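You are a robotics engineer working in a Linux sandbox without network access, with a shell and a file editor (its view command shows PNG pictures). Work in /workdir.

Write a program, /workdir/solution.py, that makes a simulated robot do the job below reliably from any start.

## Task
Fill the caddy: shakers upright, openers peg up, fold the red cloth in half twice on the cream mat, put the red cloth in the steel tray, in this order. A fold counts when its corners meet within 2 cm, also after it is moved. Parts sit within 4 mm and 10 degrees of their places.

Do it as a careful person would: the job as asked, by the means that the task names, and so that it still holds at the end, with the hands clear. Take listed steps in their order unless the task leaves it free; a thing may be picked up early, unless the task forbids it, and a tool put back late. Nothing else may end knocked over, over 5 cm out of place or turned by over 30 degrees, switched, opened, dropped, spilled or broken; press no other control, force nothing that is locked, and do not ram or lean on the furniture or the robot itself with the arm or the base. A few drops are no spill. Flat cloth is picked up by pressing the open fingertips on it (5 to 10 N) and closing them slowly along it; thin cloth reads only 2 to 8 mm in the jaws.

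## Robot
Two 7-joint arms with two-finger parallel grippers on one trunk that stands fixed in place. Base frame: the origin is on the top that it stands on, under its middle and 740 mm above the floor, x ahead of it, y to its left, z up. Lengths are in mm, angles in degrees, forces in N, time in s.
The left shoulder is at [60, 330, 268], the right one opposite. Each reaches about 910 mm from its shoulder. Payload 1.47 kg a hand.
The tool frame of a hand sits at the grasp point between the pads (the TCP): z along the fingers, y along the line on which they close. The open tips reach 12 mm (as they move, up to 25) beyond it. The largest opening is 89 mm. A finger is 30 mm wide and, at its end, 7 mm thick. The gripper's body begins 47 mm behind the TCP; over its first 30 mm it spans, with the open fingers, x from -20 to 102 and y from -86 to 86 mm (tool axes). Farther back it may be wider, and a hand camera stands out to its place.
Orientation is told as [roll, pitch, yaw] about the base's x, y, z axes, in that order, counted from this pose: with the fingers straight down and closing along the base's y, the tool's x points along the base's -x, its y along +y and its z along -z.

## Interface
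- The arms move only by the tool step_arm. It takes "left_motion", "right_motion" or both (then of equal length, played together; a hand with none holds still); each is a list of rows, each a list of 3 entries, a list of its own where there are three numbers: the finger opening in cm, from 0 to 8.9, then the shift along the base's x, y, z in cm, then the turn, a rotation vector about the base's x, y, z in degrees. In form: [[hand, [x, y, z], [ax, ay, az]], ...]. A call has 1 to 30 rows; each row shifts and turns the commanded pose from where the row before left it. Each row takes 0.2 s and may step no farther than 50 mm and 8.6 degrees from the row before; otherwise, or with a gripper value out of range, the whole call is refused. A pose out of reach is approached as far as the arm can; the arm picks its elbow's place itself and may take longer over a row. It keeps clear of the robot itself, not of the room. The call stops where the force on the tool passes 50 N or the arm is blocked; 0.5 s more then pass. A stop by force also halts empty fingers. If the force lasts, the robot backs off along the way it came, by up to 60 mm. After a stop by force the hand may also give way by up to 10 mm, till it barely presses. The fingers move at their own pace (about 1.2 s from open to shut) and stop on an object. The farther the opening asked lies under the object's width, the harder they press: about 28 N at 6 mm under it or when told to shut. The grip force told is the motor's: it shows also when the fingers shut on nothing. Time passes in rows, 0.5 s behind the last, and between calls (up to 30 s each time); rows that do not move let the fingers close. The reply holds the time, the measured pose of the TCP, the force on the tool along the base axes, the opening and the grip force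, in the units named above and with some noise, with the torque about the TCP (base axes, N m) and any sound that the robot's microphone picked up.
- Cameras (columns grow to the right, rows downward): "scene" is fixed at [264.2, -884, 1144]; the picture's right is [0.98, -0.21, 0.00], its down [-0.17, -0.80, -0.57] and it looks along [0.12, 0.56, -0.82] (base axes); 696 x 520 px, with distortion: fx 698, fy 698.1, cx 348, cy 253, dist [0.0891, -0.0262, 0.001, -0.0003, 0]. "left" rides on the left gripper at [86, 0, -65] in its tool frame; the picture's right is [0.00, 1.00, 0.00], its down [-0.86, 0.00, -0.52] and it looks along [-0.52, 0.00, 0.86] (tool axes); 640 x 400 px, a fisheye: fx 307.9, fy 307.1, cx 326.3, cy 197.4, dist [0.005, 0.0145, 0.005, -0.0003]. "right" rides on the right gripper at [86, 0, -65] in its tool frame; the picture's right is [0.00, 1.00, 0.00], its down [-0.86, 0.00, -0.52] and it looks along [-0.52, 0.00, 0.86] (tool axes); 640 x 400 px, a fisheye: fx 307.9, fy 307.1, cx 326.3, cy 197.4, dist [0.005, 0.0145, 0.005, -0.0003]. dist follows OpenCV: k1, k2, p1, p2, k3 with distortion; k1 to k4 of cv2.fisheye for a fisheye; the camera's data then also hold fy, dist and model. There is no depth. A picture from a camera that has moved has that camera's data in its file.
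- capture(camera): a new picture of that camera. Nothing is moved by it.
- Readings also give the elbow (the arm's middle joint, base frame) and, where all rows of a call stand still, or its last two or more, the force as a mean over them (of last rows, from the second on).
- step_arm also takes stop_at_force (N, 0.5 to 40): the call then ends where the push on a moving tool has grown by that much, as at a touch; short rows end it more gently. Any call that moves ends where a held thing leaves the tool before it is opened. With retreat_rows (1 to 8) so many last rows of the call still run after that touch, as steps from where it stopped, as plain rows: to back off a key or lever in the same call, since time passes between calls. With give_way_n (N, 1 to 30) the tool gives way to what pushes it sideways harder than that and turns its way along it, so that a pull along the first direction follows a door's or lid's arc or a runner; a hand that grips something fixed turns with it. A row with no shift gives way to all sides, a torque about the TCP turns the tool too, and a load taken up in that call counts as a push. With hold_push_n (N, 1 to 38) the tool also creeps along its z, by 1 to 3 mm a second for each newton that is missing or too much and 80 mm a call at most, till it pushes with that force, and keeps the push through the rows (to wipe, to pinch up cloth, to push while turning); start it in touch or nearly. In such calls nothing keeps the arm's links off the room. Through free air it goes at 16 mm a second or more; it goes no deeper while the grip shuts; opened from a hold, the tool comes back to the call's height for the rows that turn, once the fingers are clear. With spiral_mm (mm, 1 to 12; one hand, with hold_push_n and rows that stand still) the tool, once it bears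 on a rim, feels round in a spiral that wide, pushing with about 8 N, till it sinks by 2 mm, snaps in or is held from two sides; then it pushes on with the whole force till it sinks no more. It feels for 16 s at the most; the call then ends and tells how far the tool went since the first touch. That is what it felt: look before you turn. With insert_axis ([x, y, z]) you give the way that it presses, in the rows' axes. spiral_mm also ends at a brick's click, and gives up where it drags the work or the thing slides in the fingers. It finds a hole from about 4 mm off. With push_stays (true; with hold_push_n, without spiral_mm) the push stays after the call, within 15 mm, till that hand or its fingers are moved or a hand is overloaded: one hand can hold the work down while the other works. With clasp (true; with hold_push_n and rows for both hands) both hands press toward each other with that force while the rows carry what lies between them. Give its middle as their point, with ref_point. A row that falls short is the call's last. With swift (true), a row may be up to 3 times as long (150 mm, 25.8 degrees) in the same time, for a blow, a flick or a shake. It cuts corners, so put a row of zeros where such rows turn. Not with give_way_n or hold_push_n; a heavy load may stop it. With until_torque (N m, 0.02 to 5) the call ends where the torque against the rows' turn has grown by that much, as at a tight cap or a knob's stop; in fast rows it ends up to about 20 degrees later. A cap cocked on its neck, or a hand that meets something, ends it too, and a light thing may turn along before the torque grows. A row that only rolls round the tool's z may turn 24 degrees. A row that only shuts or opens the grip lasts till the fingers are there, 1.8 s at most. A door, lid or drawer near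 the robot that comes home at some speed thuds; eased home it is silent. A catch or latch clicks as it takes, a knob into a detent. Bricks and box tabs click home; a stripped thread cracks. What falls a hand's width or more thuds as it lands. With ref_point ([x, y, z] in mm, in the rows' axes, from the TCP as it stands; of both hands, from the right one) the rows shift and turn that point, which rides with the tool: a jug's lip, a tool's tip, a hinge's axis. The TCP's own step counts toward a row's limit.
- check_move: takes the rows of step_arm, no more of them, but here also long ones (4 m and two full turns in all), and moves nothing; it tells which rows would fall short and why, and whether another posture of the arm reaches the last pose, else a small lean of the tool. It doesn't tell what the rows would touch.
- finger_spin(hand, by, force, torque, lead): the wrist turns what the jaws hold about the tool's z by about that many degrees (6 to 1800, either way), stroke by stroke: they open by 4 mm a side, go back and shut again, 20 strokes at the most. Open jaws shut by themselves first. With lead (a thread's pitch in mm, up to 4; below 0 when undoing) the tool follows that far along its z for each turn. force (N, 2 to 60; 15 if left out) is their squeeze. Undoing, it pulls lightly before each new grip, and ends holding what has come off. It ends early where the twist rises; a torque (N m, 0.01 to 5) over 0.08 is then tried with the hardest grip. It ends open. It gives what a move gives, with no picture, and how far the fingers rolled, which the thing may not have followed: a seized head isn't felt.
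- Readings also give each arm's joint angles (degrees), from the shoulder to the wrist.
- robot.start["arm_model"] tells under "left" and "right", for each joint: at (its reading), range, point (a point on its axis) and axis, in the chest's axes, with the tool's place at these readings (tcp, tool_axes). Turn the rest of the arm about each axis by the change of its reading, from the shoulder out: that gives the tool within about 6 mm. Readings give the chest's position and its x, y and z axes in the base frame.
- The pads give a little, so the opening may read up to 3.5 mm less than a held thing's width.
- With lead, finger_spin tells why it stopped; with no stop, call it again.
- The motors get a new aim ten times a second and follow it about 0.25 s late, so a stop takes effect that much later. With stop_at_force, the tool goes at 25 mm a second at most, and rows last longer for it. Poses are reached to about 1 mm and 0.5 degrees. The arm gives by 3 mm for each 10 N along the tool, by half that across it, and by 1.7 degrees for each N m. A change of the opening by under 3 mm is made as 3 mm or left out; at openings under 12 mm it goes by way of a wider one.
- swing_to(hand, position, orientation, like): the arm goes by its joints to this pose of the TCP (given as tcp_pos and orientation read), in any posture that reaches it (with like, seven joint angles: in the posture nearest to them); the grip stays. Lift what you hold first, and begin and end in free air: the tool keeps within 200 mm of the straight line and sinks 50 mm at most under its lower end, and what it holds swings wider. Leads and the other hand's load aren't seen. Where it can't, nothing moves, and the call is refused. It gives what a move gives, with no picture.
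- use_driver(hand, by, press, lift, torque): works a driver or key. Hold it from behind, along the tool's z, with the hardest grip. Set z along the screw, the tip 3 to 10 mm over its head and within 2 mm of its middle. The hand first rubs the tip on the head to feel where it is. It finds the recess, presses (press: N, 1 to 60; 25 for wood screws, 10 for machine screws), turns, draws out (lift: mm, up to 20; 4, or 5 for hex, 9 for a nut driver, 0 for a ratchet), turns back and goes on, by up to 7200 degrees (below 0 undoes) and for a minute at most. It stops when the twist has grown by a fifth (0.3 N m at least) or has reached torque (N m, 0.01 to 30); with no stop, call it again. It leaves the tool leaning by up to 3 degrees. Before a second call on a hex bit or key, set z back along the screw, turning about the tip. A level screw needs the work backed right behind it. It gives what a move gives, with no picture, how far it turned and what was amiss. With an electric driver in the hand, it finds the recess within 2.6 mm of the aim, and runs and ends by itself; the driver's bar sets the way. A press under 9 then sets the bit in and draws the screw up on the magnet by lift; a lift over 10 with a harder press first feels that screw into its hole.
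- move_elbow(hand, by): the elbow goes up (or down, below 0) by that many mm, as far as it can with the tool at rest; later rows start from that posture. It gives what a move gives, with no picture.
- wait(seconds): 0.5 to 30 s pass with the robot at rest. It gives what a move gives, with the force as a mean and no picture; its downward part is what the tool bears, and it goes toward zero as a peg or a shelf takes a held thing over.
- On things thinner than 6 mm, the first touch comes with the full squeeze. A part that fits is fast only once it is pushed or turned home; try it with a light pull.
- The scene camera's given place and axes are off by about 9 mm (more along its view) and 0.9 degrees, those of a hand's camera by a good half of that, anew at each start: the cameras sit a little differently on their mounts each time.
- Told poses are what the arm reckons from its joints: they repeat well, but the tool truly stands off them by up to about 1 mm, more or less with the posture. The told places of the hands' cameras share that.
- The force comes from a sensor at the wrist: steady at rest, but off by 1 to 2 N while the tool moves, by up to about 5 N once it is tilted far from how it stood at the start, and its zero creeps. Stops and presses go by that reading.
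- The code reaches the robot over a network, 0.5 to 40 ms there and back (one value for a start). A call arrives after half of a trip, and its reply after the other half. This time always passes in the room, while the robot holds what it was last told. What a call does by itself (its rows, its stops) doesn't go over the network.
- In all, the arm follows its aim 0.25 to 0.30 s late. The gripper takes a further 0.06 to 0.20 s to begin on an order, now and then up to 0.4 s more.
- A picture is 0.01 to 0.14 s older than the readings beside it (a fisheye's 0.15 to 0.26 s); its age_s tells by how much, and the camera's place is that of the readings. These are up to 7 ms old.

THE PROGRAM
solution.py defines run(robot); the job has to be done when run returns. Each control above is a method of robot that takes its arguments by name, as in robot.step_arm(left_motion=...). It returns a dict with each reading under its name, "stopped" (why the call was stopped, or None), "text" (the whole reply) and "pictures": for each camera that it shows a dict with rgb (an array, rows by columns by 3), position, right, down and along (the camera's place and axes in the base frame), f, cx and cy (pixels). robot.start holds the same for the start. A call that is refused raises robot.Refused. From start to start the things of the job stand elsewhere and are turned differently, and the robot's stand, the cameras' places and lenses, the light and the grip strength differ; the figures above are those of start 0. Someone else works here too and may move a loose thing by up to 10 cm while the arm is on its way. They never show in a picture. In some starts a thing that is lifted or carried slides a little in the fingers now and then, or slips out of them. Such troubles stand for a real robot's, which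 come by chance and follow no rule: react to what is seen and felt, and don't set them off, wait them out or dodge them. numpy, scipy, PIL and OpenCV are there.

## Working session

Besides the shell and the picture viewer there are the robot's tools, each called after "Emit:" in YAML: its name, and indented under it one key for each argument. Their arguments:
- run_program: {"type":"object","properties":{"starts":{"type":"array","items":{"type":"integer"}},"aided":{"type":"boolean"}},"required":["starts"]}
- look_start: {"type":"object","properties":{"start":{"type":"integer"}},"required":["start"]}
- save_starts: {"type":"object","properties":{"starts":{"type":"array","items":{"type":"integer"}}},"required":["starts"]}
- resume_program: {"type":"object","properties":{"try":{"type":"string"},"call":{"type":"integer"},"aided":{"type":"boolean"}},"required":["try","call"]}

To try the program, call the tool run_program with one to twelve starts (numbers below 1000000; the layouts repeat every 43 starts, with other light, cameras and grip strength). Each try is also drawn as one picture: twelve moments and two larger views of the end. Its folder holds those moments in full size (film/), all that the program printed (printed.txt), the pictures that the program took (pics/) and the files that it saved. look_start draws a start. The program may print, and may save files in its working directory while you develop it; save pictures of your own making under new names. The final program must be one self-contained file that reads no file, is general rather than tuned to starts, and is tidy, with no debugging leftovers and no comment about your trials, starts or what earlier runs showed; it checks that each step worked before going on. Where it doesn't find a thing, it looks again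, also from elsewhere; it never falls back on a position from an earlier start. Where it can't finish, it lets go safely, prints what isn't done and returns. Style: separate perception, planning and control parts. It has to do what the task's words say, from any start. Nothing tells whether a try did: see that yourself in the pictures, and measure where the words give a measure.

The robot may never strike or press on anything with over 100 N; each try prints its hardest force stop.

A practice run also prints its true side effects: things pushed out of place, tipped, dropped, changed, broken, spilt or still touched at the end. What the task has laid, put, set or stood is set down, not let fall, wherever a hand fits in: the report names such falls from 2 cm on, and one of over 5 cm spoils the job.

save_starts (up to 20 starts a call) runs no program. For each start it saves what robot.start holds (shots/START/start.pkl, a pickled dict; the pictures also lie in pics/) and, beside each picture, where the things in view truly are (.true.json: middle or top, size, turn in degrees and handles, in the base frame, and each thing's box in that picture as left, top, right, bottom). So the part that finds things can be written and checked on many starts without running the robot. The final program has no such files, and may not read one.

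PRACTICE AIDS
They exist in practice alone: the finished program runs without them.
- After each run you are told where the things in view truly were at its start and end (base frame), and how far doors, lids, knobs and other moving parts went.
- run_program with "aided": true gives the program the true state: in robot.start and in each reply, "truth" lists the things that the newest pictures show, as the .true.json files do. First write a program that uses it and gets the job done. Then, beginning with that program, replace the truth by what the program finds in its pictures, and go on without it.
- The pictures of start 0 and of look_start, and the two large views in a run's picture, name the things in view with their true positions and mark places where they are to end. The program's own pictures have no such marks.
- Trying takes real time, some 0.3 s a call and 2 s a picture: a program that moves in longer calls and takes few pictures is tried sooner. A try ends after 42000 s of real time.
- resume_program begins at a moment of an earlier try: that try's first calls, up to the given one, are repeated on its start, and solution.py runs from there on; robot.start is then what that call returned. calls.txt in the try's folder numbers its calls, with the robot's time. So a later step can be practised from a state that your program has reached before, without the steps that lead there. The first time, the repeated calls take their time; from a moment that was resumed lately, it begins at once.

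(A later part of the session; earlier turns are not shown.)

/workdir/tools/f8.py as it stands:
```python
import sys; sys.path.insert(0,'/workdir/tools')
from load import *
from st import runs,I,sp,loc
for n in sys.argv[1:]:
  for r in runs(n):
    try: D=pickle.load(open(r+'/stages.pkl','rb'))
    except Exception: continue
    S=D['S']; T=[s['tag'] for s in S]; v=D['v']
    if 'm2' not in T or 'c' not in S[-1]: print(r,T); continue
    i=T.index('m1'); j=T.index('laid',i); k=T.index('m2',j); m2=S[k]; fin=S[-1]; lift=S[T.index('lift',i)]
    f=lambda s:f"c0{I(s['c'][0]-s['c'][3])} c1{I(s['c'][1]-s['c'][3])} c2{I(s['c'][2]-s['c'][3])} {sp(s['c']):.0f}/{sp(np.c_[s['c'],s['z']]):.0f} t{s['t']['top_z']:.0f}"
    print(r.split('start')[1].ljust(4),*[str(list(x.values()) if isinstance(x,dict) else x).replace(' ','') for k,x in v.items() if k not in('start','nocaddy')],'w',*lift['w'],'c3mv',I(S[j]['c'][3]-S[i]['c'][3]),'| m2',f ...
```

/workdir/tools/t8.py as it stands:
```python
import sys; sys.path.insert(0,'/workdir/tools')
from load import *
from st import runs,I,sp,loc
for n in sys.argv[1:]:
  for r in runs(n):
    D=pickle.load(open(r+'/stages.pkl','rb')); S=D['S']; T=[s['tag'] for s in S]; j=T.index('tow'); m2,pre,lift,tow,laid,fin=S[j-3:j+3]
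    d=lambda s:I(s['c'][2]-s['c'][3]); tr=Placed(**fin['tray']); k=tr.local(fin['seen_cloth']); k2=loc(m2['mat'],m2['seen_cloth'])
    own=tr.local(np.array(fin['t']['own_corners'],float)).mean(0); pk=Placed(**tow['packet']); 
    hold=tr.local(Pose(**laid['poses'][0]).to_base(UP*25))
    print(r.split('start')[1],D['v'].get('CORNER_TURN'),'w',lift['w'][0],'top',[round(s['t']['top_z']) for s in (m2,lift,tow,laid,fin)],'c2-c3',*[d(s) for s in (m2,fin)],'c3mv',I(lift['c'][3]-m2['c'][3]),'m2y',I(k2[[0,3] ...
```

```bash
cd /workdir && cat src/00_head.py src/02_geometry.py src/05_things.py src/35_plan.py
```

```text
"""Fill the caddy, fold the red cloth twice on the mat and put it in the tray.

Lengths are in mm, angles in degrees, forces in N; places are in the base frame.
"""
import itertools
from dataclasses import dataclass, replace
from functools import cached_property

import cv2
import numpy as np
from scipy import ndimage
from scipy.optimize import least_squares, minimize
from scipy.spatial.transform import Rotation

UP = np.array([0.0, 0.0, 1.0])


class Failure(Exception):
    """A step of the job did not work."""


# ---------------------------------------------------------------- geometry

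def heading(angle):
    """Level unit vector at an angle from the base's x."""
    return np.array([np.cos(np.radians(angle)), np.sin(np.radians(angle)), 0.0])


def bearing(vector):
    return np.degrees(np.arctan2(vector[1], vector[0]))


def unit(vector):
    return vector / np.linalg.norm(vector, axis=-1, keepdims=True)


def level(point, z):
    """The point moved to height z."""
    return np.array([point[0], point[1], z], float)


def ring(middle, radius, count):
    return middle + radius * np.array([heading(360 * k / count) for k in range(count)])


def wrap(angle):
    return (angle + 180.0) % 360.0 - 180.0


@dataclass(frozen=True)
class Pose:
    """A pose of the tool. With a positive tilt the camera's side of the hand is raised."""
    point: np.ndarray
    yaw: float
    tilt: float = 0.0
    roll: float = 0.0

    @property
    def axes(self):
        turn = Rotation.from_euler("xyz", [self.roll, self.tilt, self.yaw], degrees=True)
        return turn.as_matrix() @ np.diag([-1.0, 1.0, -1.0])

    def moved(self, shift):
        return replace(self, point=self.point + shift)

    def at_height(self, z):
        return replace(self, point=level(self.point, z))

    def carrying(self, tool_point, place):
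        """The same orientation, with a point of the tool frame at the given place."""
        return replace(self, point=place - self.axes @ tool_point)

    def turned(self, turn, pivot):
        """The pose turned about a point by a rotation vector of the base frame."""
        rotation = Rotation.from_rotvec(turn, degrees=True)
        angles = rotation * Rotation.from_euler("xyz", [self.roll, self.tilt, self.yaw], degrees=True)
        roll, tilt, yaw = angles.as_euler("xyz", degrees=True)
        return Pose(pivot + rotation.apply(self.point - pivot), self.yaw + wrap(yaw - self.yaw), tilt, roll)

    def to_base(self, tool_points):
        return tool_points @ self.axes.T + self.point

    def to_tool(self, points):
        return (points - self.point) @ self.axes

    def towards(self, other, share):
        ends = [(p.point, p.yaw, p.tilt, p.roll) for p in (self, other)]
        return Pose(*(a + share * (b - a) for a, b in zip(*ends)))

    def turn_to(self, other):
        return Rotation.from_matrix(other.axes @ self.axes.T).as_rotvec(degrees=True)


# ---------------------------------------------------------------- the things of the job

@dataclass(frozen=True)
class Kind:
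    """A round part. Its axis runs from its foot to its head: a cap or a peg."""
    name: str
    colours: tuple           # that its body may show
    radius: float
    length: float
    body: float              # length from the foot to the head
    head_radius: float
    head_colour: str


SALT = Kind("salt shaker", ("cream", "steel"), 18.0, 74.0, 62.0, 18.0, "steel")
MINT = Kind("mint shaker", ("mint",), 14.5, 74.0, 62.0, 14.5, "steel")
SPICE = Kind("spice shaker", ("spice",), 23.0, 74.0, 62.0, 23.0, "steel")
OPENER = Kind("opener", ("orange",), 10.0, 82.0, 55.0, 5.5, "orange")

CAP_HOLES_HEIGHT = 75.0      # of the holes in a shaker's cap, over its foot
CADDY_SIZE = (260.0, 66.0)
CADDY_TOP = 32.0
CADDY_FLOOR = 6.0
# Each hole of the caddy: its part, its place along the caddy and its radius.
HOLES = ((SALT, -100.0, 19.2), (OPENER, -50.0, 11.0), (MINT, -3.0, 15.8),
         (OPENER, 44.0, 11.0), (SPICE, 98.0, 24.2))
MAT_SIZE = (440.0, 326.0)
MAT_TOP = 4.0
TRAY_SIZE = (270.0, 210.0)
TRAY_RIM = 20.0
TRAY_FLOOR = 4.0
CLOTH_SIZE = (383.0, 283.0)
CLOTH_TOP = 5.5


@dataclass(frozen=True)
class Placed:
    """A level thing: its middle and the direction of its long side."""
    middle: np.ndarray
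    angle: float

    def at(self, along, across=0.0):
        along, across = np.asarray(along)[..., None], np.asarray(across)[..., None]
        return self.middle + along * heading(self.angle) + across * heading(self.angle + 90)

    def corners(self, size):
        return self.at(*(np.array([[-1, 1, 1, -1], [-1, -1, 1, 1]]) * np.array(size)[:, None] / 2))

    def local(self, points):
        return (points - self.middle) @ np.array([heading(self.angle), heading(self.angle + 90)]).T


@dataclass(frozen=True)
class Part:
    kind: Kind
    foot: np.ndarray
    axis: np.ndarray

    @property
    def upright(self):
        return self.axis[2] > 0.7

    @property
    def in_caddy(self):
        return self.upright and self.foot[2] == CADDY_FLOOR

    @property
    def middle(self):
        return self.foot + self.axis * self.kind.length / 2

    def circle(self, along, radius, count):
        """Points round the axis, at a distance from the foot."""
        aside = heading(bearing(self.axis) + 90)
        return self.foot + ring(UP * along, radius, count) @ np.array([aside, np.cross(self.axis, aside), self.axis])

    def shifted(self, shift, turn):
        """The part moved, and turned about the upright through its middle."""
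        axis = Rotation.from_euler("z", turn, degrees=True).apply(self.axis)
        return Part(self.kind, self.middle + shift - axis * self.kind.length / 2, axis)

    def held_in(self, pose):
        """The part in the tool frame, centred and squared by the jaws."""
        axis = self.axis @ pose.axes
        axis = unit(axis * ((0, 1, 0) if abs(axis[1]) > 0.7 else (1, 0, 1)))
        return Part(self.kind, pose.to_tool(self.middle) * (1, 0, 1) - axis * self.kind.length / 2, axis)

    @property
    def width(self):
        """Of a part in the tool frame: how far apart it keeps the jaws."""
        return self.kind.length if abs(self.axis[1]) > 0.7 else 2 * self.kind.radius

    def carried_by(self, pose):
        """A part of the tool frame in the base frame."""
        return Part(self.kind, pose.to_base(self.foot), pose.axes @ self.axis)


def seated(caddy, hole):
    """The part of a hole, as it is to stand there."""
    return Part(HOLES[hole][0], level(caddy.at(HOLES[hole][1]), CADDY_FLOOR), UP)


@dataclass(frozen=True)
class Cloth:
    """The cloth's outline from above. Along the mat, its corners are: near right, far right, far left, near left."""
    corners: np.ndarray

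    @property
    def middle(self):
        return self.corners.mean(axis=0)

    @property
    def sides(self):
        """The lengths of its sides, in two pairs of (along the mat, across it)."""
        return np.linalg.norm(np.roll(self.corners, -1, axis=0) - self.corners, axis=1).reshape(2, 2)

    def measures(self, size, tolerance):
        return abs(self.sides - size).max() < tolerance


# ---------------------------------------------------------------- planning: ways, looks and parts

HOVER = 165.0            # height of the TCP from which a part is measured and approached
ENTRY = 12.0             # height of a carried part's foot over the caddy before it goes in
SWINGS = (0.0, 25.0, -25.0)
WIDE_SWINGS = (*SWINGS, 55.0, -55.0)
EASY = 11.0              # the cost of a transfer beyond which another way is looked for
SIDE_TILTS = (0, -20, -30, -38, 20, 40, 55)      # of the hand on a lying part, held by its sides or by its ends
END_TILTS = (0, -15, -28, -40, 15, 28)
SIDE_LEANS = (0.0, 8.0, -8.0)        # of the hand, to get at a part that lies close beside a tall thing


def ranked(arm, room, poses, opening, costs, least_gap=1.0, swing=0.0):
    """The usable poses as (cost, pose, joints), with tight places and strained postures last."""
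    joints, slack = arm.postures(poses, swing)
    gaps = clearances(arm, room, poses, joints, opening)
    strain = np.maximum(25 - slack, 0) / 8 + np.maximum(20 - abs(joints[:, 5]), 0) / 5 + abs(swing) / 25
    costs = np.array(costs) + strain + abs(joints[:, 4]) / 60 + abs(joints[:, 6]) / 200 + np.maximum(16 - gaps, 0) / 3
    return [(costs[i], arm.wound(poses[i], joints[i]), joints[i]) for i in np.argsort(costs)
            if slack[i] > 4 and gaps[i] >= least_gap]


def passable(arm, room, joints, way, opening, least_gap=1.0):
    """The posture at the end of a way that the arm can follow without touching anything, or None."""
    path = arm.follow(joints, way)
    if len(path) == len(way) and clearances(arm, room, way, path, opening).min() >= least_gap:
        return path[-1]
    return None


def plan_travel(arm, room, start, joints, goal, opening):
    """A way through the free air to a pose: up, round the shoulder and down. None if there is none."""
    for inward, rise in itertools.product((0, 60), (0, 60, 130)):
        ends = [pose.at_height(max(pose.point[2], HOVER + rise)) for pose in (start, goal)]
        way = straight(start, ends[0]) + arm.arc(*ends, inward) + straight(ends[1], goal)
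        postures, slack = arm.postures(way)
        if passable(arm, room, joints, way, opening) is not None or (
                slack.min() > 2 and abs(np.diff(postures, axis=0)).max() < 60
                and clearances(arm, room, way, postures, opening).min() >= 1.0):
            return way
    return None


def plan_looks(arm, room, target, distance, yaws, aims):
    """Poses from which the camera sees the target, best from straight above. By the aims it may
    look past the target, which brings that out of the way of the fingers."""
    poses, costs = [], []
    for yaw, lean in itertools.product(yaws, (0, 15, 30, 45)):
        place = target + distance * (np.cos(np.radians(lean)) * UP - np.sin(np.radians(lean)) * heading(yaw))
        for aim in aims:
            pose = Pose(place, yaw, CAMERA_LEAN - lean - aim).carrying(CAMERA, place)
            if pose.point[2] >= HOVER - 25:
                poses.append(pose)
                costs.append(lean / 12 + aim / 40)
    return [choice[1:] for choice in ranked(arm, room, poses, WIDEST, costs, 15.0)] if poses else []


@dataclass(frozen=True)
class Transfer:
    """How a part gets to its goal. `joints` is the posture over the grip."""
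    grip: Pose
    joints: np.ndarray
    opening: float
    seat: Pose = None    # with the part at its goal
    cost: float = 0.0


def finger_corners(pose, width):
    """From the TCP to the corners of the fingers' ends, in the base's axes."""
    return np.array([[x, 0.0, tip_reach(width)] for x in (-FINGER_HALF_WIDTH, FINGER_HALF_WIDTH)]) @ pose.axes.T


def side_grip(part, pose, lean):
    """The pose, moved to grip a lying part near its head and leant aside about it."""
    # The fingers' lowest corner ends under the part's axis, and the corner nearest to its foot
    # far enough from the foot to stay above the caddy.
    radius = part.kind.radius
    corners = finger_corners(pose, 2 * radius)
    along = CADDY_TOP - CADDY_FLOOR + 1.5 - (corners @ part.axis).min()
    depth = min(radius - 2 - (radius + 10) * np.radians(abs(lean)), 12.0)
    pose = replace(pose, point=part.foot + part.axis * along - UP * (depth + corners[:, 2].min()))
    return pose.turned(part.axis * lean, part.foot) if lean else pose


def end_grip(part, pose, aside):
    """The pose, moved to grip a lying part by its two ends, `aside` from the fingers' middle."""
    corners = finger_corners(pose, part.kind.length)
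    shift = heading(pose.yaw) * aside - level(corners.mean(axis=0), corners[:, 2].min() + part.kind.radius - 2)
    return replace(pose, point=part.middle + shift)


def grips_on(part, yaw, tilt):
    """The poses of this yaw and tilt that grip a part, as (cost, pose). An upright one is held by its upper half."""
    kind, pose = part.kind, Pose(part.foot, yaw, tilt)
    if part.upright:
        return [(0.0, pose.carrying(UP * (tip_reach(2 * kind.radius) - 13), part.foot + UP * (kind.length - 21)))]
    if abs(heading(yaw) @ part.axis) < 0.5:
        return [(3 + abs(aside) / 4, end_grip(part, pose, aside)) for aside in (0.0, 7.0, -7.0)]
    return [(abs(lean) / 1.5, side_grip(part, pose, lean)) for lean in SIDE_LEANS]


def grip_choices(part, goal):
    """Ways to hold a part, as (cost, tilt and yaws at the grip, tilt and yaws at the goal)."""
    any_yaw, angle = np.arange(0, 360, 10), bearing(part.axis)
    if part.upright:
        return [(abs(tilt) / 12, tilt, any_yaw, tilt, any_yaw) for tilt in (0, -12, -22, -32, 15)]
    if goal.upright:
        return ([(abs(tilt + 25) / 10, tilt, [angle + 180], tilt + 90, any_yaw) for tilt in (-15, -20, -25, -30)]
                + [(3.0, tilt, [angle], tilt - 90, any_yaw) for tilt in (55, 62)])
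    return [(abs(tilt) / 12, tilt, [angle + turn], tilt, [bearing(goal.axis) + turn])
            for turn, tilts in ((0, SIDE_TILTS), (180, SIDE_TILTS), (90, END_TILTS), (270, END_TILTS))
            for tilt in tilts if turn % 180 == 0 or abs(tilt) <= 2 * part.kind.radius]


def plan_carry(arm, room, load, start, joints, goal):
    """The lowest clear way on which the hand brings its load to a pose, and the posture there; or None."""
    for rise in (0, 20, 45, 75, 110):
        ends = [pose.at_height(max(start.point[2], goal.point[2]) + rise) for pose in (start, goal)]
        across = arm.arc(*ends)
        if room.gaps(placed_balls([ends[0], *across], part_balls(load))).min() >= ENTRY - 3:
            way = straight(start, ends[0], 25.0) + across + straight(ends[1], goal, 25.0)
            path = arm.follow(joints, way)
            if len(path) < len(way):
                break
            if clearances(arm, room, way, path, load.width).min() >= 1.0:
                return way, path[-1]
    return None


def entry_of(seat):
    return seat.moved(UP * (CADDY_TOP - CADDY_FLOOR + ENTRY))


def sightings(arm, room, load, seat):
    """Poses near a seat from which the camera sees the load's hole past the load, the best first."""
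    rim = ring(level(seat.to_base(load.foot), CADDY_TOP), load.kind.radius + 5, 8)
    poses, costs = [], []
    shifts = np.arange(-120.0, 121.0, 20.0)
    for x, y, rise in itertools.product(shifts, shifts, (0.0, 54.0)):
        pose = entry_of(seat).moved([x, y, rise])
        eye, held = pose.to_base(CAMERA), load.carried_by(pose)
        right, down, along = ((rim - eye) @ pose.axes @ CAMERA_AXES).T
        if ((abs(right) < 0.8 * along).all() and (abs(down / along + 0.2) < 0.4).all()
                and not hidden(eye, rim, [held, *room.seated]).any() and room.gaps(part_balls(held)) > ENTRY - 3):
            poses.append(pose)
            costs.append(np.linalg.norm((rim.mean(axis=0) - eye)[:2]) / 20 + np.hypot(x, y) / 80 + rise / 25
                         + max(25 - room.inland(held.foot), 0) / 20)
    found = [choice for swing in SWINGS if poses
             for choice in ranked(arm, room, poses, load.width, costs, swing=swing)[:2]]
    return [pose for _, pose, _ in sorted(found, key=lambda choice: choice[0]) if abs(pose.yaw - seat.yaw) < 1]


def plan_sighting(arm, room, load, start, joints, seat):
    """The way to a sighting from which the hand gets on to the seat, or None."""
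    for pose in sightings(arm, room, load, seat)[:3]:
        there = plan_carry(arm, room, load, start, joints, pose)
        if there is not None and plan_lowering(arm, room, load, pose, there[1], seat) is not None:
            return there[0]
    return None


def plan_lowering(arm, room, load, start, joints, seat):
    """The way to just over a seat to which the hand can then go straight down, or None."""
    if room.gaps(part_balls(load.carried_by(entry_of(seat).moved(-UP * (ENTRY - 2))))) < 0:
        return None
    way, posture = plan_carry(arm, room, load, start, joints, entry_of(seat)) or (None, None)
    if way is None or passable(arm, room, posture, straight(way[-1], seat), load.width) is None:
        return None
    return way


def plan_seats(arm, room, goal, load, tilt, yaws):
    """Poses, as (cost, pose), that hold the load at its goal."""
    turn = room.caddy.angle if goal.upright else 0.0
    seats = [Pose(goal.foot, yaw + turn, tilt).carrying(load.foot, goal.foot) for yaw in yaws]
    found = {}
    for swing in SWINGS:
        for cost, seat, _ in ranked(arm, room, seats, min(load.width + 10, WIDEST), [0] * len(seats), swing=swing):
            found.setdefault(round(seat.yaw), (cost, seat))
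    return sorted(found.values(), key=lambda choice: choice[0])[:10]


def plan_grips(arm, room, part, tilt, yaws):
    """Grips to which the open hand can go straight down, as (cost, transfer without a seat, posture at the grip)."""
    costs, grips = zip(*[(cost + 4 * room.failures(grip), grip) for yaw in yaws for cost, grip in grips_on(part, yaw, tilt)])
    width = part.held_in(grips[0]).width
    opening = min(width + (24 if part.upright or width == part.kind.length else 10), WIDEST)
    for swing in WIDE_SWINGS:
        for cost, grip, _ in ranked(arm, room, grips, opening, costs, swing=swing)[:6]:
            hover = grip.at_height(HOVER)
            (joints,), (slack,) = arm.postures([hover], swing)
            if slack > 4 and abs(arm.wound(hover, joints).yaw - hover.yaw) < 1:
                lowered = passable(arm, room, joints, [hover, *straight(hover, grip, 25.0)], opening)
                if lowered is not None:
                    strain = max(12 - abs(lowered[5]), 0) / 3 + max(9 - arm.slack(lowered), 0)
                    yield cost + strain, Transfer(grip, joints, opening), lowered


def plan_transfer(arm, room, part, goal):
    """The best way to bring a part to a goal in the caddy or on the table, or None."""
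    others = room.without(part)
    plan_way = plan_sighting if goal.in_caddy else plan_lowering
    pairs = []
    for cost, tilt, yaws, seat_tilt, seat_yaws in grip_choices(part, goal):
        starts = list(itertools.islice(plan_grips(arm, others, part, tilt, yaws), 6 if part.upright else 12))
        if starts:
            ends = plan_seats(arm, others, goal, part.held_in(starts[0][1].grip), seat_tilt, seat_yaws)
            pairs += [(cost + a + b + abs(start.grip.yaw - seat.yaw) / 150, replace(start, seat=seat), posture)
                      for (a, start, posture), (b, seat) in itertools.product(starts, ends)]
    for cost, transfer, posture in sorted(pairs, key=lambda pair: pair[0])[:40]:
        if plan_way(arm, others, part.held_in(transfer.grip), transfer.grip, posture, transfer.seat) is not None:
            return replace(transfer, cost=cost)
    return None


def plan_shunt(arm, room, part, goal):
    """A free place from which an awkward part can reach its goal, and the transfer there; or None.
    That transfer's cost stands for both ways."""
    others = room.without(part)
    if not any(next(plan_grips(arm, others, part, tilt, yaws), None) for _, tilt, yaws, *_ in grip_choices(part, part)):
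        return None
    moved = []
    for place in Grid(room.caddy.at(0), (500, 500), 35.0, room.caddy.angle).points.reshape(-1, 3):
        away = heading(bearing(place - arm.shoulder))
        moved.append(Part(part.kind, level(place, 0), UP) if part.upright else
                     Part(part.kind, level(place, part.kind.radius) - away * part.kind.length / 2, away))
    moved.sort(key=lambda there: np.linalg.norm(there.middle - part.middle) / 3
               + abs(np.linalg.norm(level(there.middle - arm.shoulder, 0)) - 360))
    shunts = []
    for there in itertools.islice(filter(others.bare, moved), 10):
        transfer = plan_transfer(arm, room, part, there)
        if transfer is not None and (onward := plan_transfer(arm, others, there, goal)) is not None:
            shunts.append((there, replace(transfer, cost=max(transfer.cost, onward.cost) + 3)))
            if shunts[-1][1].cost < EASY + 3 or len(shunts) == 3:
                break
    return min(shunts, key=lambda shunt: shunt[1].cost, default=None)
```

```bash
cd /workdir && cat src/40_rig.py src/50_scout.py src/70_cloth.py src/90_run.py
```

```text
# ---------------------------------------------------------------- control: the arms

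class Rig:
    """The two arms. A path is a list of poses; `paths` holds one of equal length for each hand."""

    def __init__(self, robot):
        self.robot = robot
        self.state = robot.start
        self.arms = {side: Arm(robot.start, side) for side in SIDES}
        self.opening = {side: min(self.width(side), WIDEST) for side in SIDES}

    def joints(self, side):
        return np.array(self.state[f"{side}_joint angles"], float)

    def width(self, side):
        return self.state[f"{side}_width"]

    def pose(self, side):
        roll, tilt, yaw = self.state[f"{side}_orientation"]
        pose = Pose(np.array(self.state[f"{side}_tcp_pos"], float), yaw, tilt, roll)
        return self.arms[side].wound(pose, self.joints(side))

    def _call(self, control, **arguments):
        try:
            self.state = getattr(self.robot, control)(**arguments)
        except self.robot.Refused as refusal:
            raise Failure(f"a move was refused: {refusal}") from refusal
        return self.state["stopped"]

    def _row(self, side, start=None, goal=None):
        if start is None:
            return [self.opening[side] / 10, [0.0] * 3, [0.0] * 3]
        return [self.opening[side] / 10, ((goal.point - start.point) / 10).tolist(), start.turn_to(goal).tolist()]

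    def _rows(self, paths, step):
        rows, poses = {side: [] for side in paths}, {side: self.pose(side) for side in paths}
        for goals in zip(*paths.values()):
            goals = {side: replace(goal, yaw=poses[side].yaw + wrap(goal.yaw - poses[side].yaw))
                     for side, goal in zip(paths, goals)}
            count = max(row_count(poses[side], goal, np.linalg.norm(goal.point - poses[side].point) / step, 8.5)
                        for side, goal in goals.items())
            for side, goal in goals.items():
                between = [poses[side].towards(goal, k / count) for k in range(count + 1)]
                rows[side] += [self._row(side, *pair) for pair in zip(between, between[1:])]
            poses = goals
        return rows

    def _play(self, rows, **options):
        """Plays rows, 30 a call; tells why they were stopped, if they were."""
        for first in range(0, len(next(iter(rows.values()))), 30):
            motions = {f"{side}_motion": rows[side][first:first + 30] for side in rows}
            if stopped := self._call("step_arm", **motions, **options):
                return stopped
        return None

    def move(self, paths, opening=None, step=49.0, still=0):
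        """Moves through the free air and checks that the hands got there."""
        if opening is not None:
            self.opening.update(dict.fromkeys(paths, opening))
        rows = self._rows(paths, step)
        if stopped := self._play({side: rows[side] + [self._row(side)] * still for side in rows}):
            raise Failure(f"a move was stopped: {stopped}")
        for side, path in paths.items():
            pose = self.pose(side)
            if np.linalg.norm(pose.point - path[-1].point) > 12 or np.linalg.norm(pose.turn_to(path[-1])) > 5:
                raise Failure(f"the {side} hand fell short of its goal")

    def rise(self, side, height):
        pose = self.pose(side)
        if pose.point[2] < height - 5:
            self.move({side: [pose.at_height(height)]}, step=35.0)

    def feel(self, side, path, force, step=5.0):
        """Moves slowly until the hand meets something; tells whether it did."""
        return self._play(self._rows({side: path}, step), stop_at_force=force) is not None

    def nudge(self, shifts, count):
        """Shifts the hands from where they were last told to be, in so many rows."""
        rows = {side: [[self.opening[side] / 10, (shift / count / 10).tolist(), [0.0] * 3]] * count
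                for side, shift in shifts.items()}
        if stopped := self._play(rows):
            raise Failure(f"a move was stopped: {stopped}")

    def pinch(self, sweeps, force):
        """Presses the open fingertips down and shuts them slowly. A hand with a sweep's direction
        goes along it, so that the finger on that side stands still."""
        rows = {}
        for side, sweep in sweeps.items():
            opening = self.opening[side]
            openings = [opening] * 5 + [*np.linspace(opening, 13, 1 + int(np.ceil((opening - 13) / 4)))[1:], 0.0, 0.0]
            shifts = [*(-np.diff(openings[:-2], prepend=opening) / 2), 2.0, 2.0]
            # A row without any shift would last until the fingers are there.
            rows[side] = [[width / 10, ((sweep * shift + UP * 0.01 * (shift > 0)) / 10).tolist(), [0.0] * 3]
                          for width, shift in zip(openings, shifts)]
            self.opening[side] = 0.0
        if stopped := self._play(rows, hold_push_n=force):
            raise Failure(f"a pinch was stopped: {stopped}")
        self.nudge(dict.fromkeys(sweeps, UP * 0.3), 2)

    def press(self, sides, force):
        """Presses the fingertips down for a moment."""
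        self._play({side: [self._row(side)] * 6 for side in sides}, hold_push_n=force)

    def grip(self, sides, opening):
        self.opening.update(dict.fromkeys(sides, opening))
        self._play({side: [self._row(side)] for side in sides})

    def swing(self, side, pose, posture):
        if stopped := self._call("swing_to", hand=side, position=pose.point.tolist(), like=posture.tolist(),
                                 orientation=[float(wrap(angle)) for angle in (pose.roll, pose.tilt, pose.yaw)]):
            raise Failure(f"a move was stopped: {stopped}")

    def settle(self, side, posture):
        """Brings the arm into a posture while the tool stays where it is; in stages, if that is far."""
        pose, joints = self.pose(side), self.joints(side)
        if abs(joints - posture).max() > 10:
            for swing in np.linspace(joints[2], posture[2], 2 + int(abs(joints - posture)[:3].max() / 40))[1:-1]:
                (between,), (slack,) = self.arms[side].postures([pose], swing)
                if slack > 3:
                    self.swing(side, pose, between)
            self.swing(side, pose, posture)

    def travel(self, side, room, goal, posture, opening=None):
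        """Goes round everything in the room to a pose, and ends there in the given posture."""
        arm = self.arms[side]
        way = plan_travel(arm, room, self.pose(side), self.joints(side), goal, max(self.opening[side], opening or 0))
        if way is None:
            raise Failure(f"the {side} hand has no clear way")
        while len(arm.follow(self.joints(side), way)) < len(way) > 4:
            self.settle(side, arm.postures([self.pose(side)])[0][0])
            self.move({side: way[:4]})
            way = way[4:]
        self.move({side: way}, opening, still=1)
        self.settle(side, posture)


# ---------------------------------------------------------------- control: looking

PARK = Pose(np.array([260.0, 330.0, 340.0]), 300.0)          # of the left hand
# The place of the right hand's camera and the hand's yaw for the first views of the table.
OVERVIEWS = (((350.0, -250.0, 420.0), 180.0), ((300.0, -250.0, 400.0), 90.0))
# What it looks at when these do not show everything.
SEARCH_TARGETS = ((450, -330, 0), (200, -230, 0), (300, -480, 0), (420, -30, 0), (200, 50, 0), (550, -180, 0))


class Scout:
    """Looks with the right hand's camera and keeps `room` up to date."""

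    def __init__(self, rig):
        self.rig = rig
        self.arm = rig.arms["right"]
        self.room = Room()
        self.mount = np.zeros(6)
        self.table = None

    def shoot(self):
        return self.rig.robot.capture(camera="right")["pictures"]["right"]

    def look(self):
        return Picture(self.shoot(), self.mount, self.table)

    def look_at(self, target, distance, yaws=range(0, 360, 15), aims=(0, 15)):
        """A picture of the target from the best pose that the hand can get to."""
        rig = self.rig
        (left,) = arm_balls(rig.arms["left"], [rig.pose("left")], rig.joints("left")[None], WIDEST)
        room = replace(self.room, other_arm=left[left[:, 3] > 10] + (0, 0, 0, 10))
        for pose, posture in plan_looks(self.arm, room, target, distance, yaws, aims)[:12]:
            if plan_travel(self.arm, room, rig.pose("right"), rig.joints("right"), pose, rig.opening["right"]) is not None:
                rig.travel("right", room, pose, posture)
                return self.look()
        raise Failure("there is no place to look from")

    def park_left(self):
        start = self.rig.pose("left")
        raised = start.at_height(max(start.point[2], PARK.point[2]))
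        self.rig.move({"left": [raised, replace(raised, point=PARK.point, yaw=raised.yaw + 60)]})
        self.rig.swing("left", PARK, self.rig.arms["left"].postures([PARK])[0][0])

    def unwind(self):
        """Turns the right hand away from the end of its wrist's range."""
        start = self.rig.pose("right")
        turn = self.arm.sense * np.clip(self.rig.joints("right")[6], -80, 80)
        self.rig.move({"right": [replace(start, yaw=start.yaw + turn)]})

    def overviews(self):
        shots = []
        for place, yaw in OVERVIEWS:
            pose = Pose(np.zeros(3), yaw, CAMERA_LEAN).carrying(CAMERA, np.array(place))
            (posture,), _ = self.arm.postures([pose])
            self.rig.travel("right", self.room, self.arm.wound(pose, posture), posture)
            shots.append(self.shoot())
        return shots

    def search(self, pictures, find, what, first_targets=()):
        """What find(pictures) gives, with pictures from elsewhere added until it gives something."""
        for target in (*first_targets, *SEARCH_TARGETS):
            if (found := find(pictures)) is not None:
                return found
            try:
                pictures.append(self.look_at(np.array(target, float), 380.0))
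            except Failure as failure:
                print(f"A look was left out: {failure}")
        if (found := find(pictures)) is None:
            raise Failure(f"{what} was not found")
        return found

    def survey(self):
        """Finds the mat, calibrates the camera on the cloth and measures the surroundings; gives the pictures."""
        self.park_left()
        self.unwind()
        shots = self.overviews()
        self.table = table_colour(shots)
        pictures = [Picture(shot, self.mount, self.table) for shot in shots]
        self.find_surroundings(pictures)
        middle = self.room.mat.middle
        azimuth = bearing(middle - self.arm.shoulder)
        for distance, turn in ((240.0, 60), (380.0, 150), (240.0, 240)):
            pictures.append(self.look_at(middle, distance, yaws=azimuth + turn + np.array([0, -15, 15, -30, 30])))
        self.mount = calibrate_mount([picture.shot for picture in pictures[-3:]], shots, self.table, middle)
        pictures = [Picture(picture.shot, self.mount, self.table) for picture in pictures]
        self.find_surroundings(pictures)
        return pictures

    def find_surroundings(self, pictures):
        room = self.room
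        room.mat = self.search(pictures, lambda seen: find_mat(seen, room.mat), "the mat")
        room.wall = find_wall(pictures, room.mat)
        room.tray = self.search(pictures, lambda seen: find_tray(seen, room.tray), "the tray")

    def find_parts(self, pictures):
        """Finds the caddy and the parts that are not in it yet."""
        room = self.room
        room.caddy = self.search(pictures, lambda seen: find_caddy(seen, room.filled), "the caddy")
        wanted = [kind for hole, (kind, _, _) in enumerate(HOLES) if hole not in room.filled]
        loose = []
        for kind in (kind for kind in (SPICE, MINT, OPENER, SALT) if kind in wanted):
            def enough(seen):
                parts = find_parts(seen, kind, room.floor, (*loose, *room.seated))
                return parts[:wanted.count(kind)] if len(parts) >= wanted.count(kind) else None

            loose += self.search(pictures, enough, f"the {kind.name}")
        room.loose = tuple(loose)

    def check_caddy(self):
        """Looks into the caddy, and closer where a part seems missing; notes which holes are filled and gives the pictures."""
        room = self.room
        pictures = [self.look_at(room.caddy.middle, 290.0, yaws=room.caddy.angle + np.arange(0, 360, 30))]
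        fitted, share = fit_caddy(pictures, room.caddy, room.filled)
        guesses = [fitted] if share > 0.6 else [room.caddy, fitted, find_caddy(pictures, room.filled) or fitted]
        room.caddy = max(guesses, key=lambda caddy: len(filled_holes(pictures, caddy)))
        for hole in room.filled:
            if hole not in filled_holes(pictures, room.caddy):
                pictures.append(self.look_at(seated(room.caddy, hole).middle, 260.0, aims=(0,)))
        room.filled = filled_holes(pictures, room.caddy)
        print("  check", round(share, 2), sorted(room.filled), len(pictures))
        return pictures

    def check_tray(self):
        """Looks at the tray again, which may have the cloth in it."""
        room = self.room
        pictures = [self.look_at(level(room.tray.middle, 0), 360.0)]
        room.tray = self.search(pictures, lambda seen: find_tray(seen, room.tray, ["cloth"]), "the tray")
        print("  tray", room.tray.middle.round(1), round(room.tray.angle, 1))

    def find_parts_anew(self):
        """Looks for the caddy and the parts again, first where the hand is."""
        pictures = []
        try:
            pictures.append(self.look_at(level(self.rig.pose("right").point, 0), 300.0))
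        except Failure as failure:
            print(f"A look was left out: {failure}")
        pictures += [Picture(shot, self.mount, self.table) for shot in self.overviews()]
        self.room.caddy = self.search(pictures, lambda seen: find_caddy(seen, self.room.filled), "the caddy")
        self.find_parts(pictures + self.check_caddy())


# ---------------------------------------------------------------- control: the cloth

@dataclass(frozen=True)
class Shape:
    """How the cloth lies after so many folds, and how it is best looked at."""
    size: tuple
    height: float
    distance: float
    turn: float          # of the hand, from the mat's long side


SHAPES = (Shape(CLOTH_SIZE, CLOTH_TOP, 410.0, 90.0), Shape((PACKET[0], CLOTH_SIZE[1]), 8.0, 350.0, 0.0),
          Shape(tuple(PACKET), 11.0, 300.0, 90.0))
TWO_LAYERS = 3.1         # the least that the jaws read with a ridge of both layers in them


class ClothFolder:
    """Folds the cloth twice with both hands and draws it into the tray with the right one."""

    def __init__(self, rig, scout):
        self.rig, self.scout, self.room = rig, scout, scout.room
        self.cloth = None
        self.strokes = {}                      # of the hands that are at the cloth
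        self.near = scout.room.mat.middle      # where the cloth is expected

    def measure(self, folds):
        """Looks at the cloth, which is expected to be folded so many times."""
        shape, angle = SHAPES[folds], self.room.mat.angle
        near = level(self.near, shape.height)
        pictures = [self.scout.look_at(near, shape.distance, angle + shape.turn + np.array([0, 180, -15, 15, 165, 195]), (12,))]
        round_about = Placed(near, angle).corners(np.array(shape.size) * 0.7)
        self.cloth = self.scout.search(pictures, lambda seen: find_cloth(seen, near, angle), "the cloth", round_about)
        self.near = self.cloth.middle
        print("  cloth", len(pictures), self.room.mat.local(self.cloth.corners).round(1).tolist(), self.cloth.sides.round(1).tolist())

    def repeat(self, step, folds, done, what):
        """Tries a step on the cloth, which has so many folds, until done() tells that it worked."""
        for _ in range(4):
            try:
                step()
            except Failure as failure:
                print(f"Trying again, because {failure}.")
                self.let_go()
            self.withdraw()
            self.measure(min(folds + 1, 2))
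            if done():
                return
            if not self.cloth.measures(SHAPES[folds].size, 35):
                raise Failure(f"{what}: it lies askew")
        raise Failure(what)

    def fold_twice(self):
        self.measure(0)
        self.repeat(self.first_fold, 0, lambda: self.cloth.measures(SHAPES[1].size, 20), "the cloth did not fold in half")
        self.repeat(self.second_fold, 1, lambda: self.cloth.measures(SHAPES[2].size, 30), "the cloth did not fold again")

    def put_in_tray(self):
        self.repeat(self.tow, 2, self.in_tray, "the cloth did not get into the tray")

    def in_tray(self):
        self.scout.check_tray()
        return outreach(self.room.tray, self.cloth.corners) < 8

    def move(self, strokes, path_of, step, still=0):
        self.rig.move({side: path_of(stroke) for side, stroke in strokes.items()}, step=step, still=still)

    def take(self, strokes, pinch, corners):
        """Brings the hands over the cloth, finds some of its corners again, pinches it and lifts it a little."""
        rig = self.rig
        if strokes is None:
            raise Failure("the hands cannot get at the cloth")
        for side, stroke in strokes.items():
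            rig.travel(side, self.room, stroke.ready, stroke.joints, pinch.opening + 10)
        self.strokes = strokes
        self.move(strokes, lambda stroke: [stroke.start.at_height(CLOTH_HOVER), stroke.start.moved(UP * 40)], 45.0, still=1)
        shift = cloth_shift(self.scout.look(), self.cloth, corners)
        print("  shift", None if shift is None else shift.round(1))
        if shift is None or np.linalg.norm(shift) > 14:
            raise Failure("the cloth has moved")
        rig.move({side: [stroke.start.moved(shift)] for side, stroke in strokes.items()}, pinch.opening, step=14.0)
        self.note("pre")
        rig.pinch({side: stroke.sweep for side, stroke in strokes.items()}, pinch.force)
        rig.nudge({side: stroke.lift for side, stroke in strokes.items()}, 3)
        self.note("lift")
        if min(rig.width(side) for side in strokes) < 1.0:
            self.put_back(strokes)
            raise Failure("the fingers did not catch the cloth")

    def put_back(self, strokes):
        """Spreads what was just pinched up out again."""
        self.rig.nudge({side: UP * 4 - stroke.lift - stroke.sweep * 6 for side, stroke in strokes.items()}, 3)
        self.rig.move({side: [stroke.start.moved(UP * 3)] for side, stroke in strokes.items()}, 60.0, step=5.0, still=2)

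    def lay(self, strokes):
        self.move(strokes, lambda stroke: stroke.lay, 20.0)
        self.leave(strokes)

    def leave(self, strokes, patting=()):
        """Lets the cloth go, perhaps pats it flat, and lifts the hands."""
        self.note("laid")
        self.rig.grip(strokes, LET_GO)
        self.move(strokes, lambda stroke: stroke.leave[:1], 14.0)
        if patting:
            self.note("open")
            self.rig.press(patting, PAT_FORCE)
            self.note("pat")
        self.move(strokes, lambda stroke: stroke.leave[1:], 35.0)

    def let_go(self):
        """Lowers what the hands may hold, opens them and lifts them clear."""
        rig = self.rig
        if holding := [side for side in SIDES if rig.opening[side] == 0]:
            try:
                rig.move({side: [rig.pose(side).at_height(45.0)] for side in holding}, step=15.0)
            finally:
                rig.grip(holding, LET_GO)
        if low := [side for side in SIDES if rig.pose(side).point[2] < CLOTH_HOVER]:
            rig.nudge({side: UP * (CLOTH_HOVER + 25 - rig.pose(side).point[2]) for side in low}, 5)

    def withdraw(self):
        """Takes the hands back to where they got ready, with their elbows upright, and parks the left one."""
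        rig, strokes, self.strokes = self.rig, self.strokes, {}
        if any(abs(stroke.joints[2]) > 10 or side == "left" for side, stroke in strokes.items()):
            try:
                self.move(strokes, lambda stroke: [stroke.start.at_height(CLOTH_HOVER), stroke.ready], 49.0)
                for side, stroke in strokes.items():
                    rig.settle(side, rig.arms[side].postures([stroke.ready])[0][0])
            except Failure as failure:
                print(f"The hands take another way back, because {failure}.")
        if np.linalg.norm(rig.pose("left").point - PARK.point) > 20:
            (posture,), _ = rig.arms["left"].postures([PARK])
            rig.travel("left", self.room, rig.arms["left"].wound(PARK, posture), posture)

    def first_fold(self):
        strokes, middle = plan_first_fold(self.rig.arms, self.room, self.cloth)
        self.take(strokes, CREASE_PINCH, (0, 1))
        self.near = middle
        self.move(strokes, lambda stroke: stroke.carry, 28.0, still=2)
        self.note("top")
        self.lay(strokes)

    def second_fold(self):
        strokes, _ = plan_second_fold(self.rig.arms, self.room, self.cloth)
        self.take(strokes, HEM_PINCH, (0,))
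        if self.rig.width("right") < TWO_LAYERS:
            self.put_back(strokes)
            raise Failure("the fingers caught one layer only")
        self.near = (self.cloth.middle + self.cloth.corners[2:].mean(axis=0)) / 2
        self.move(strokes, lambda stroke: stroke.carry, 28.0, still=1)
        aimed, across = strokes, strokes["left"].sweep
        for stage in (0, 1, 1):      # the lower half turns as it is folded, so the right hand follows its corner
            if (shift := cloth_shift(self.scout.look(), self.cloth, (3,))) is not None:
                aimed = {"right": strokes["right"].aimed(shift), "left": strokes["left"].aimed(shift - across * (shift @ across))}
            self.note("top", shift=shift)
            self.move(aimed, lambda stroke: [stroke.lay[stage]], 20.0, still=1)
        self.leave(aimed, ["right"])

    def tow(self):
        """Draws the packet over the tray's rim, sees how it then lies and swings it into place."""
        self.scout.check_tray()
        arm, tray = self.rig.arms["right"], self.room.tray
        stroke = plan_tow(arm, self.room, self.cloth)
        self.take(stroke and {"right": stroke}, CORNER_PINCH, (1,))
        self.near = tray.middle
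        self.rig.move({"right": stroke.carry}, step=40.0, still=1)
        packet = entering(packet_of(self.cloth), tray)[-1]
        edge = find_cloth_edge(self.scout.look(), level(packet.at(TRAIL), 8.0), packet.angle + ASKEW + 90)
        self.note("tow", packet=packet, breadth=edge and edge[0], edge=edge)
        self.lay({"right": berthed(stroke, arm, self.room, packet, edge)})


# ---------------------------------------------------------------- the job

def attempt(what, step, *arguments):
    """Does a step of the job and tells whether it worked; if not, prints what is left undone."""
    try:
        step(*arguments)
    except Failure as failure:
        print(f"Not done: {what}, because {failure}.")
        return False
    return True


def run(robot):
    rig = Rig(robot)
    scout = Scout(rig)
    try:
        pictures = scout.survey()
    except Failure as failure:
        print(f"Not done: the whole job, because {failure}.")
        return
    folder = ClothFolder(rig, scout)
    filled = attempt("filling the caddy", CaddyFiller(rig, scout).fill, pictures)
    folded = attempt("folding the cloth and putting it in the tray", folder.fold_twice)
    if folded and attempt("putting the cloth in the tray", folder.put_in_tray) and filled:
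        print("Done: the caddy is filled and the cloth lies folded in the tray.")
```

View /workdir/runs/036_start16/film.png

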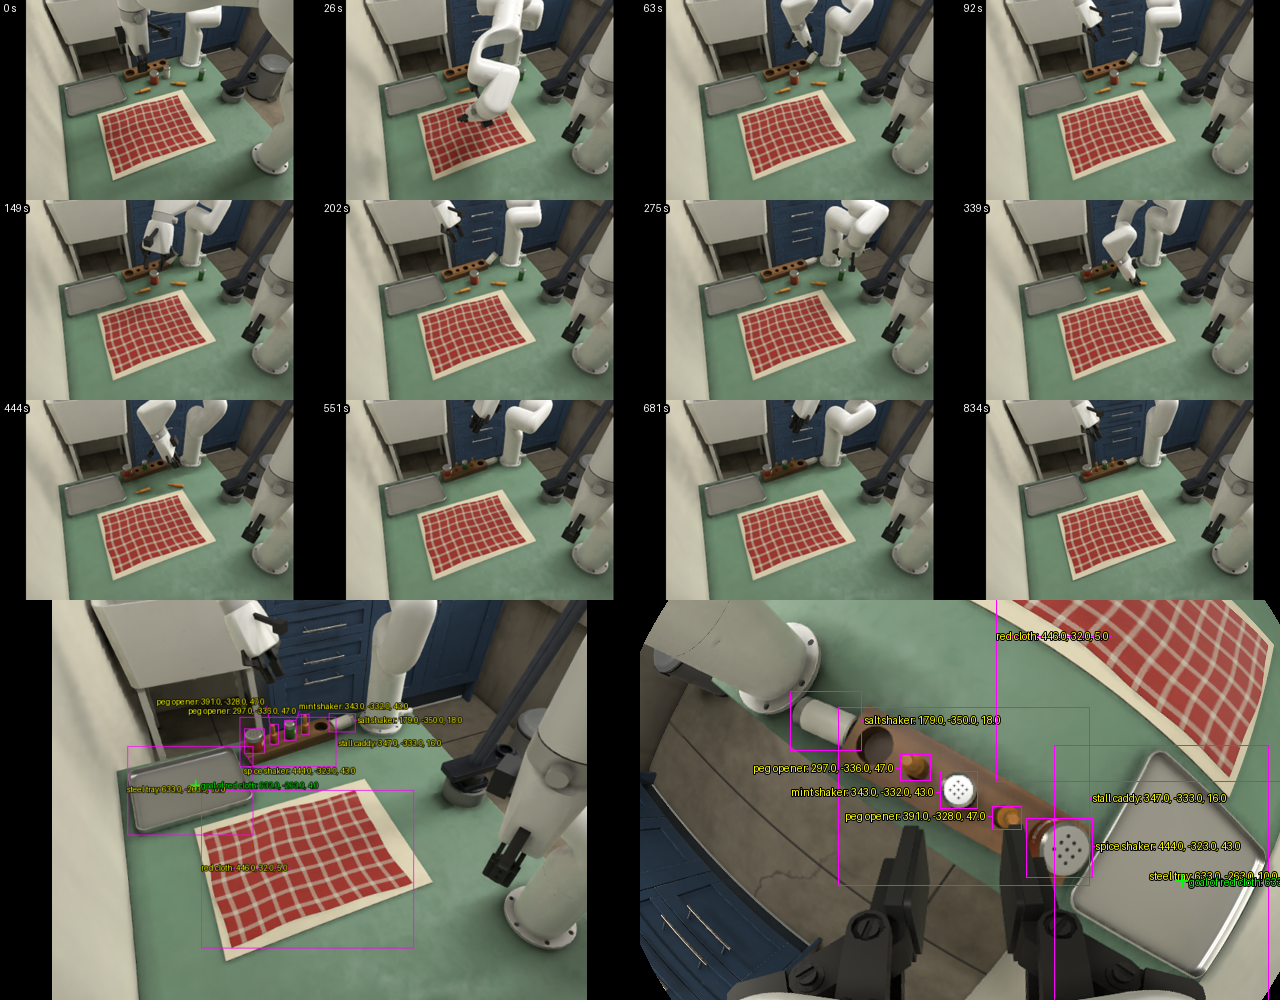

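```bash
cd /workdir && python3 tools/f8.py 034 2>&1 | cut -c1-230 | head -40; python3 tools/t8.py 034 2>&1 | cut -c1-230 | head -40
```

```text
19   w 5.2 13.6 c3mv [0,1] | m2 c0[-11,2] c1[-13,11] c2[-5,-1] 17/19 t28 | fin c0[-9,1] c1[-6,4] c2[1,-9] 15/18 t25 3
21   w 6.5 13.5 c3mv [0,7] | m2 c0[-9,5] c1[-10,12] c2[0,5] 16/19 t24 | fin c0[-7,5] c1[-6,5] c2[5,-2] 14/18 t24 3
23   w 6.7 14.1 c3mv [-3,-3] | m2 c0[-11,3] c1[-13,11] c2[-4,2] 17/20 t27 | fin c0[-8,3] c1[-4,8] c2[4,-2] 13/18 t26 3
26   w 7.5 3.7 c3mv [-1,-1] | m2 c0[-11,5] c1[-12,9] c2[-2,1] 15/16 t28 | fin c0[-10,4] c1[-8,5] c2[-2,-6] 13/18 t31 3
29   w 6.4 13.6 c3mv [1,13] | m2 c0[-14,4] c1[-15,3] c2[-6,-5] 15/18 t28 | fin c0[-12,2] c1[-10,-1] c2[1,-8] 16/20 t27 3
30   w 7.2 3.2 c3mv [6,6] | m2 c0[-8,7] c1[-10,12] c2[0,3] 16/18 t29 | fin c0[-7,7] c1[-6,7] c2[4,-2] 14/18 t28 3
32   w 6.9 13.1 c3mv [3,14] | m2 c0[-10,5] c1[-13,10] c2[-7,3] 16/19 t26 | fin c0[-8,3] c1[-8,3] c2[-1,-5] 11/15 t29 3
33   w 5.2 14.0 c3mv [-1,3] | m2 c0[-7,6] c1[-10,18] c2[-1,8] 21/21 t26 | fin c0[-7,6] c1[0,15] c2[9,3] 16/20 t27 3
34   w 6.0 13.2 c3mv [-1,4] | m2 c0[-10,3] c1[-14,11] c2[-6,1] 18/20 t26 | fin c0[-8,4] c1[-6,7] c2[2,-6] 16/18 t26 3
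35   w 6.3 12.0 c3mv [1,14] | m2 c0[-10,4] c1[-13,7] c2[-9,-3] 15/17 t25 | fin c0[-8,3] c1[-8,0] c2[-3,-9] 13/17 t24 3
36   w 6.5 14.0 c3mv [-1,5] | m2 c0[-10,4] c1[-11,10] c2[-1,1] 15/18 t25 | fin c0[-8,4] c1[-8,5] c2[1,-4] 12/16 t28 3
37   w 6.4 13.6 c3mv [0,4] | m2 c0[-10,5] c1[-15,10] c2[-3,3] 18/20 t25 | fin c0[-8,5] c1[-8,3] c2[2,-4] 13/16 t34 3
19 None w 6.8 top [28, 42, 59, 48, 25] c2-c3 [-5,-1] [1,-9] c3mv [-6,-9] m2y [11,158] br 115 hold [54,-48] own [-110,40] seen [-94,-101] [91,-62] [71,68] [-113,45] ang 10
21 None w 6.8 top [24, 41, 49, 45, 24] c2-c3 [0,5] [5,-2] c3mv [-8,-7] m2y [13,159] br 118 hold [45,-63] own [-114,39] seen [-110,-102] [77,-84] [70,52] [-132,31] ang 6
23 None w 6.1 top [27, 40, 57, 45, 26] c2-c3 [-4,2] [4,-2] c3mv [-6,-11] m2y [6,151] br 114 hold [55,-48] own [-109,41] seen [-94,-102] [89,-67] [74,66] [-109,47] ang 9
26 None w 7.5 top [28, 45, 58, 47, 31] c2-c3 [-2,1] [-2,-6] c3mv [-7,-13] m2y [4,150] br 112 hold [54,-45] own [-112,33] seen [-90,-104] [94,-63] [72,71] [-113,36] ang 12
29 None w 7.2 top [28, 40, 50, 46, 27] c2-c3 [-6,-5] [1,-8] c3mv [-10,-9] m2y [17,158] br 116 hold [54,-45] own [-110,33] seen [-84,-100] [96,-58] [69,73] [-115,35] ang 12
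30 None w 7.6 top [29, 43, 53, 49, 28] c2-c3 [0,3] [4,-2] c3mv [-10,-5] m2y [12,158] br 117 hold [55,-49] own [-112,39] seen [-96,-102] [89,-65] [65,70] [-136,29] ang 11
32 None w 6.4 top [26, 47, 61, 54, 29] c2-c3 [-7,3] [-1,-5] c3mv [-6,-9] m2y [21,165] br None hold [54,-44] own [-112,31] seen [-89,-102] [93,-59] [66,75] [-138,27] ang 13
33 None w 4.4 top [26, 41, 54, 49, 27] c2-c3 [-1,8] [9,3] c3mv [-3,-4] m2y [12,157] br 117 hold [54,-52] own [-102,45] seen [-96,-93] [88,-68] [78,66] [-108,49] ang 6
34 None w 6.0 top [26, 41, 56, 43, 26] c2-c3 [-6,1] [2,-6] c3mv [-8,-16] m2y [13,158] br 112 hold [54,-48] own [-107,38] seen [-95,-102] [89,-67] [74,65] [-112,44] ang 9
35 None w 7.2 top [25, 46, 55, 51, 24] c2-c3 [-9,-3] [-3,-9] c3mv [-6,-6] m2y [20,164] br 127 hold [54,-54] own [-108,28] seen [-87,-105] [97,-68] [72,68] [-112,32] ang 11
36 None w 6.8 top [25, 44, 57, 44, 28] c2-c3 [-1,1] [1,-4] c3mv [-8,-12] m2y [9,156] br 112 hold [55,-41] own [-106,33] seen [-86,-104] [100,-61] [74,72] [-111,35] ang 12
37 None w 7.1 top [25, 44, 55, 50, 34] c2-c3 [-3,3] [2,-4] c3mv [-9,-16] m2y [11,156] br 117 hold [55,-44] own [-113,28] seen [-91,-102] [94,-58] [64,75] [-118,31] ang 13
```

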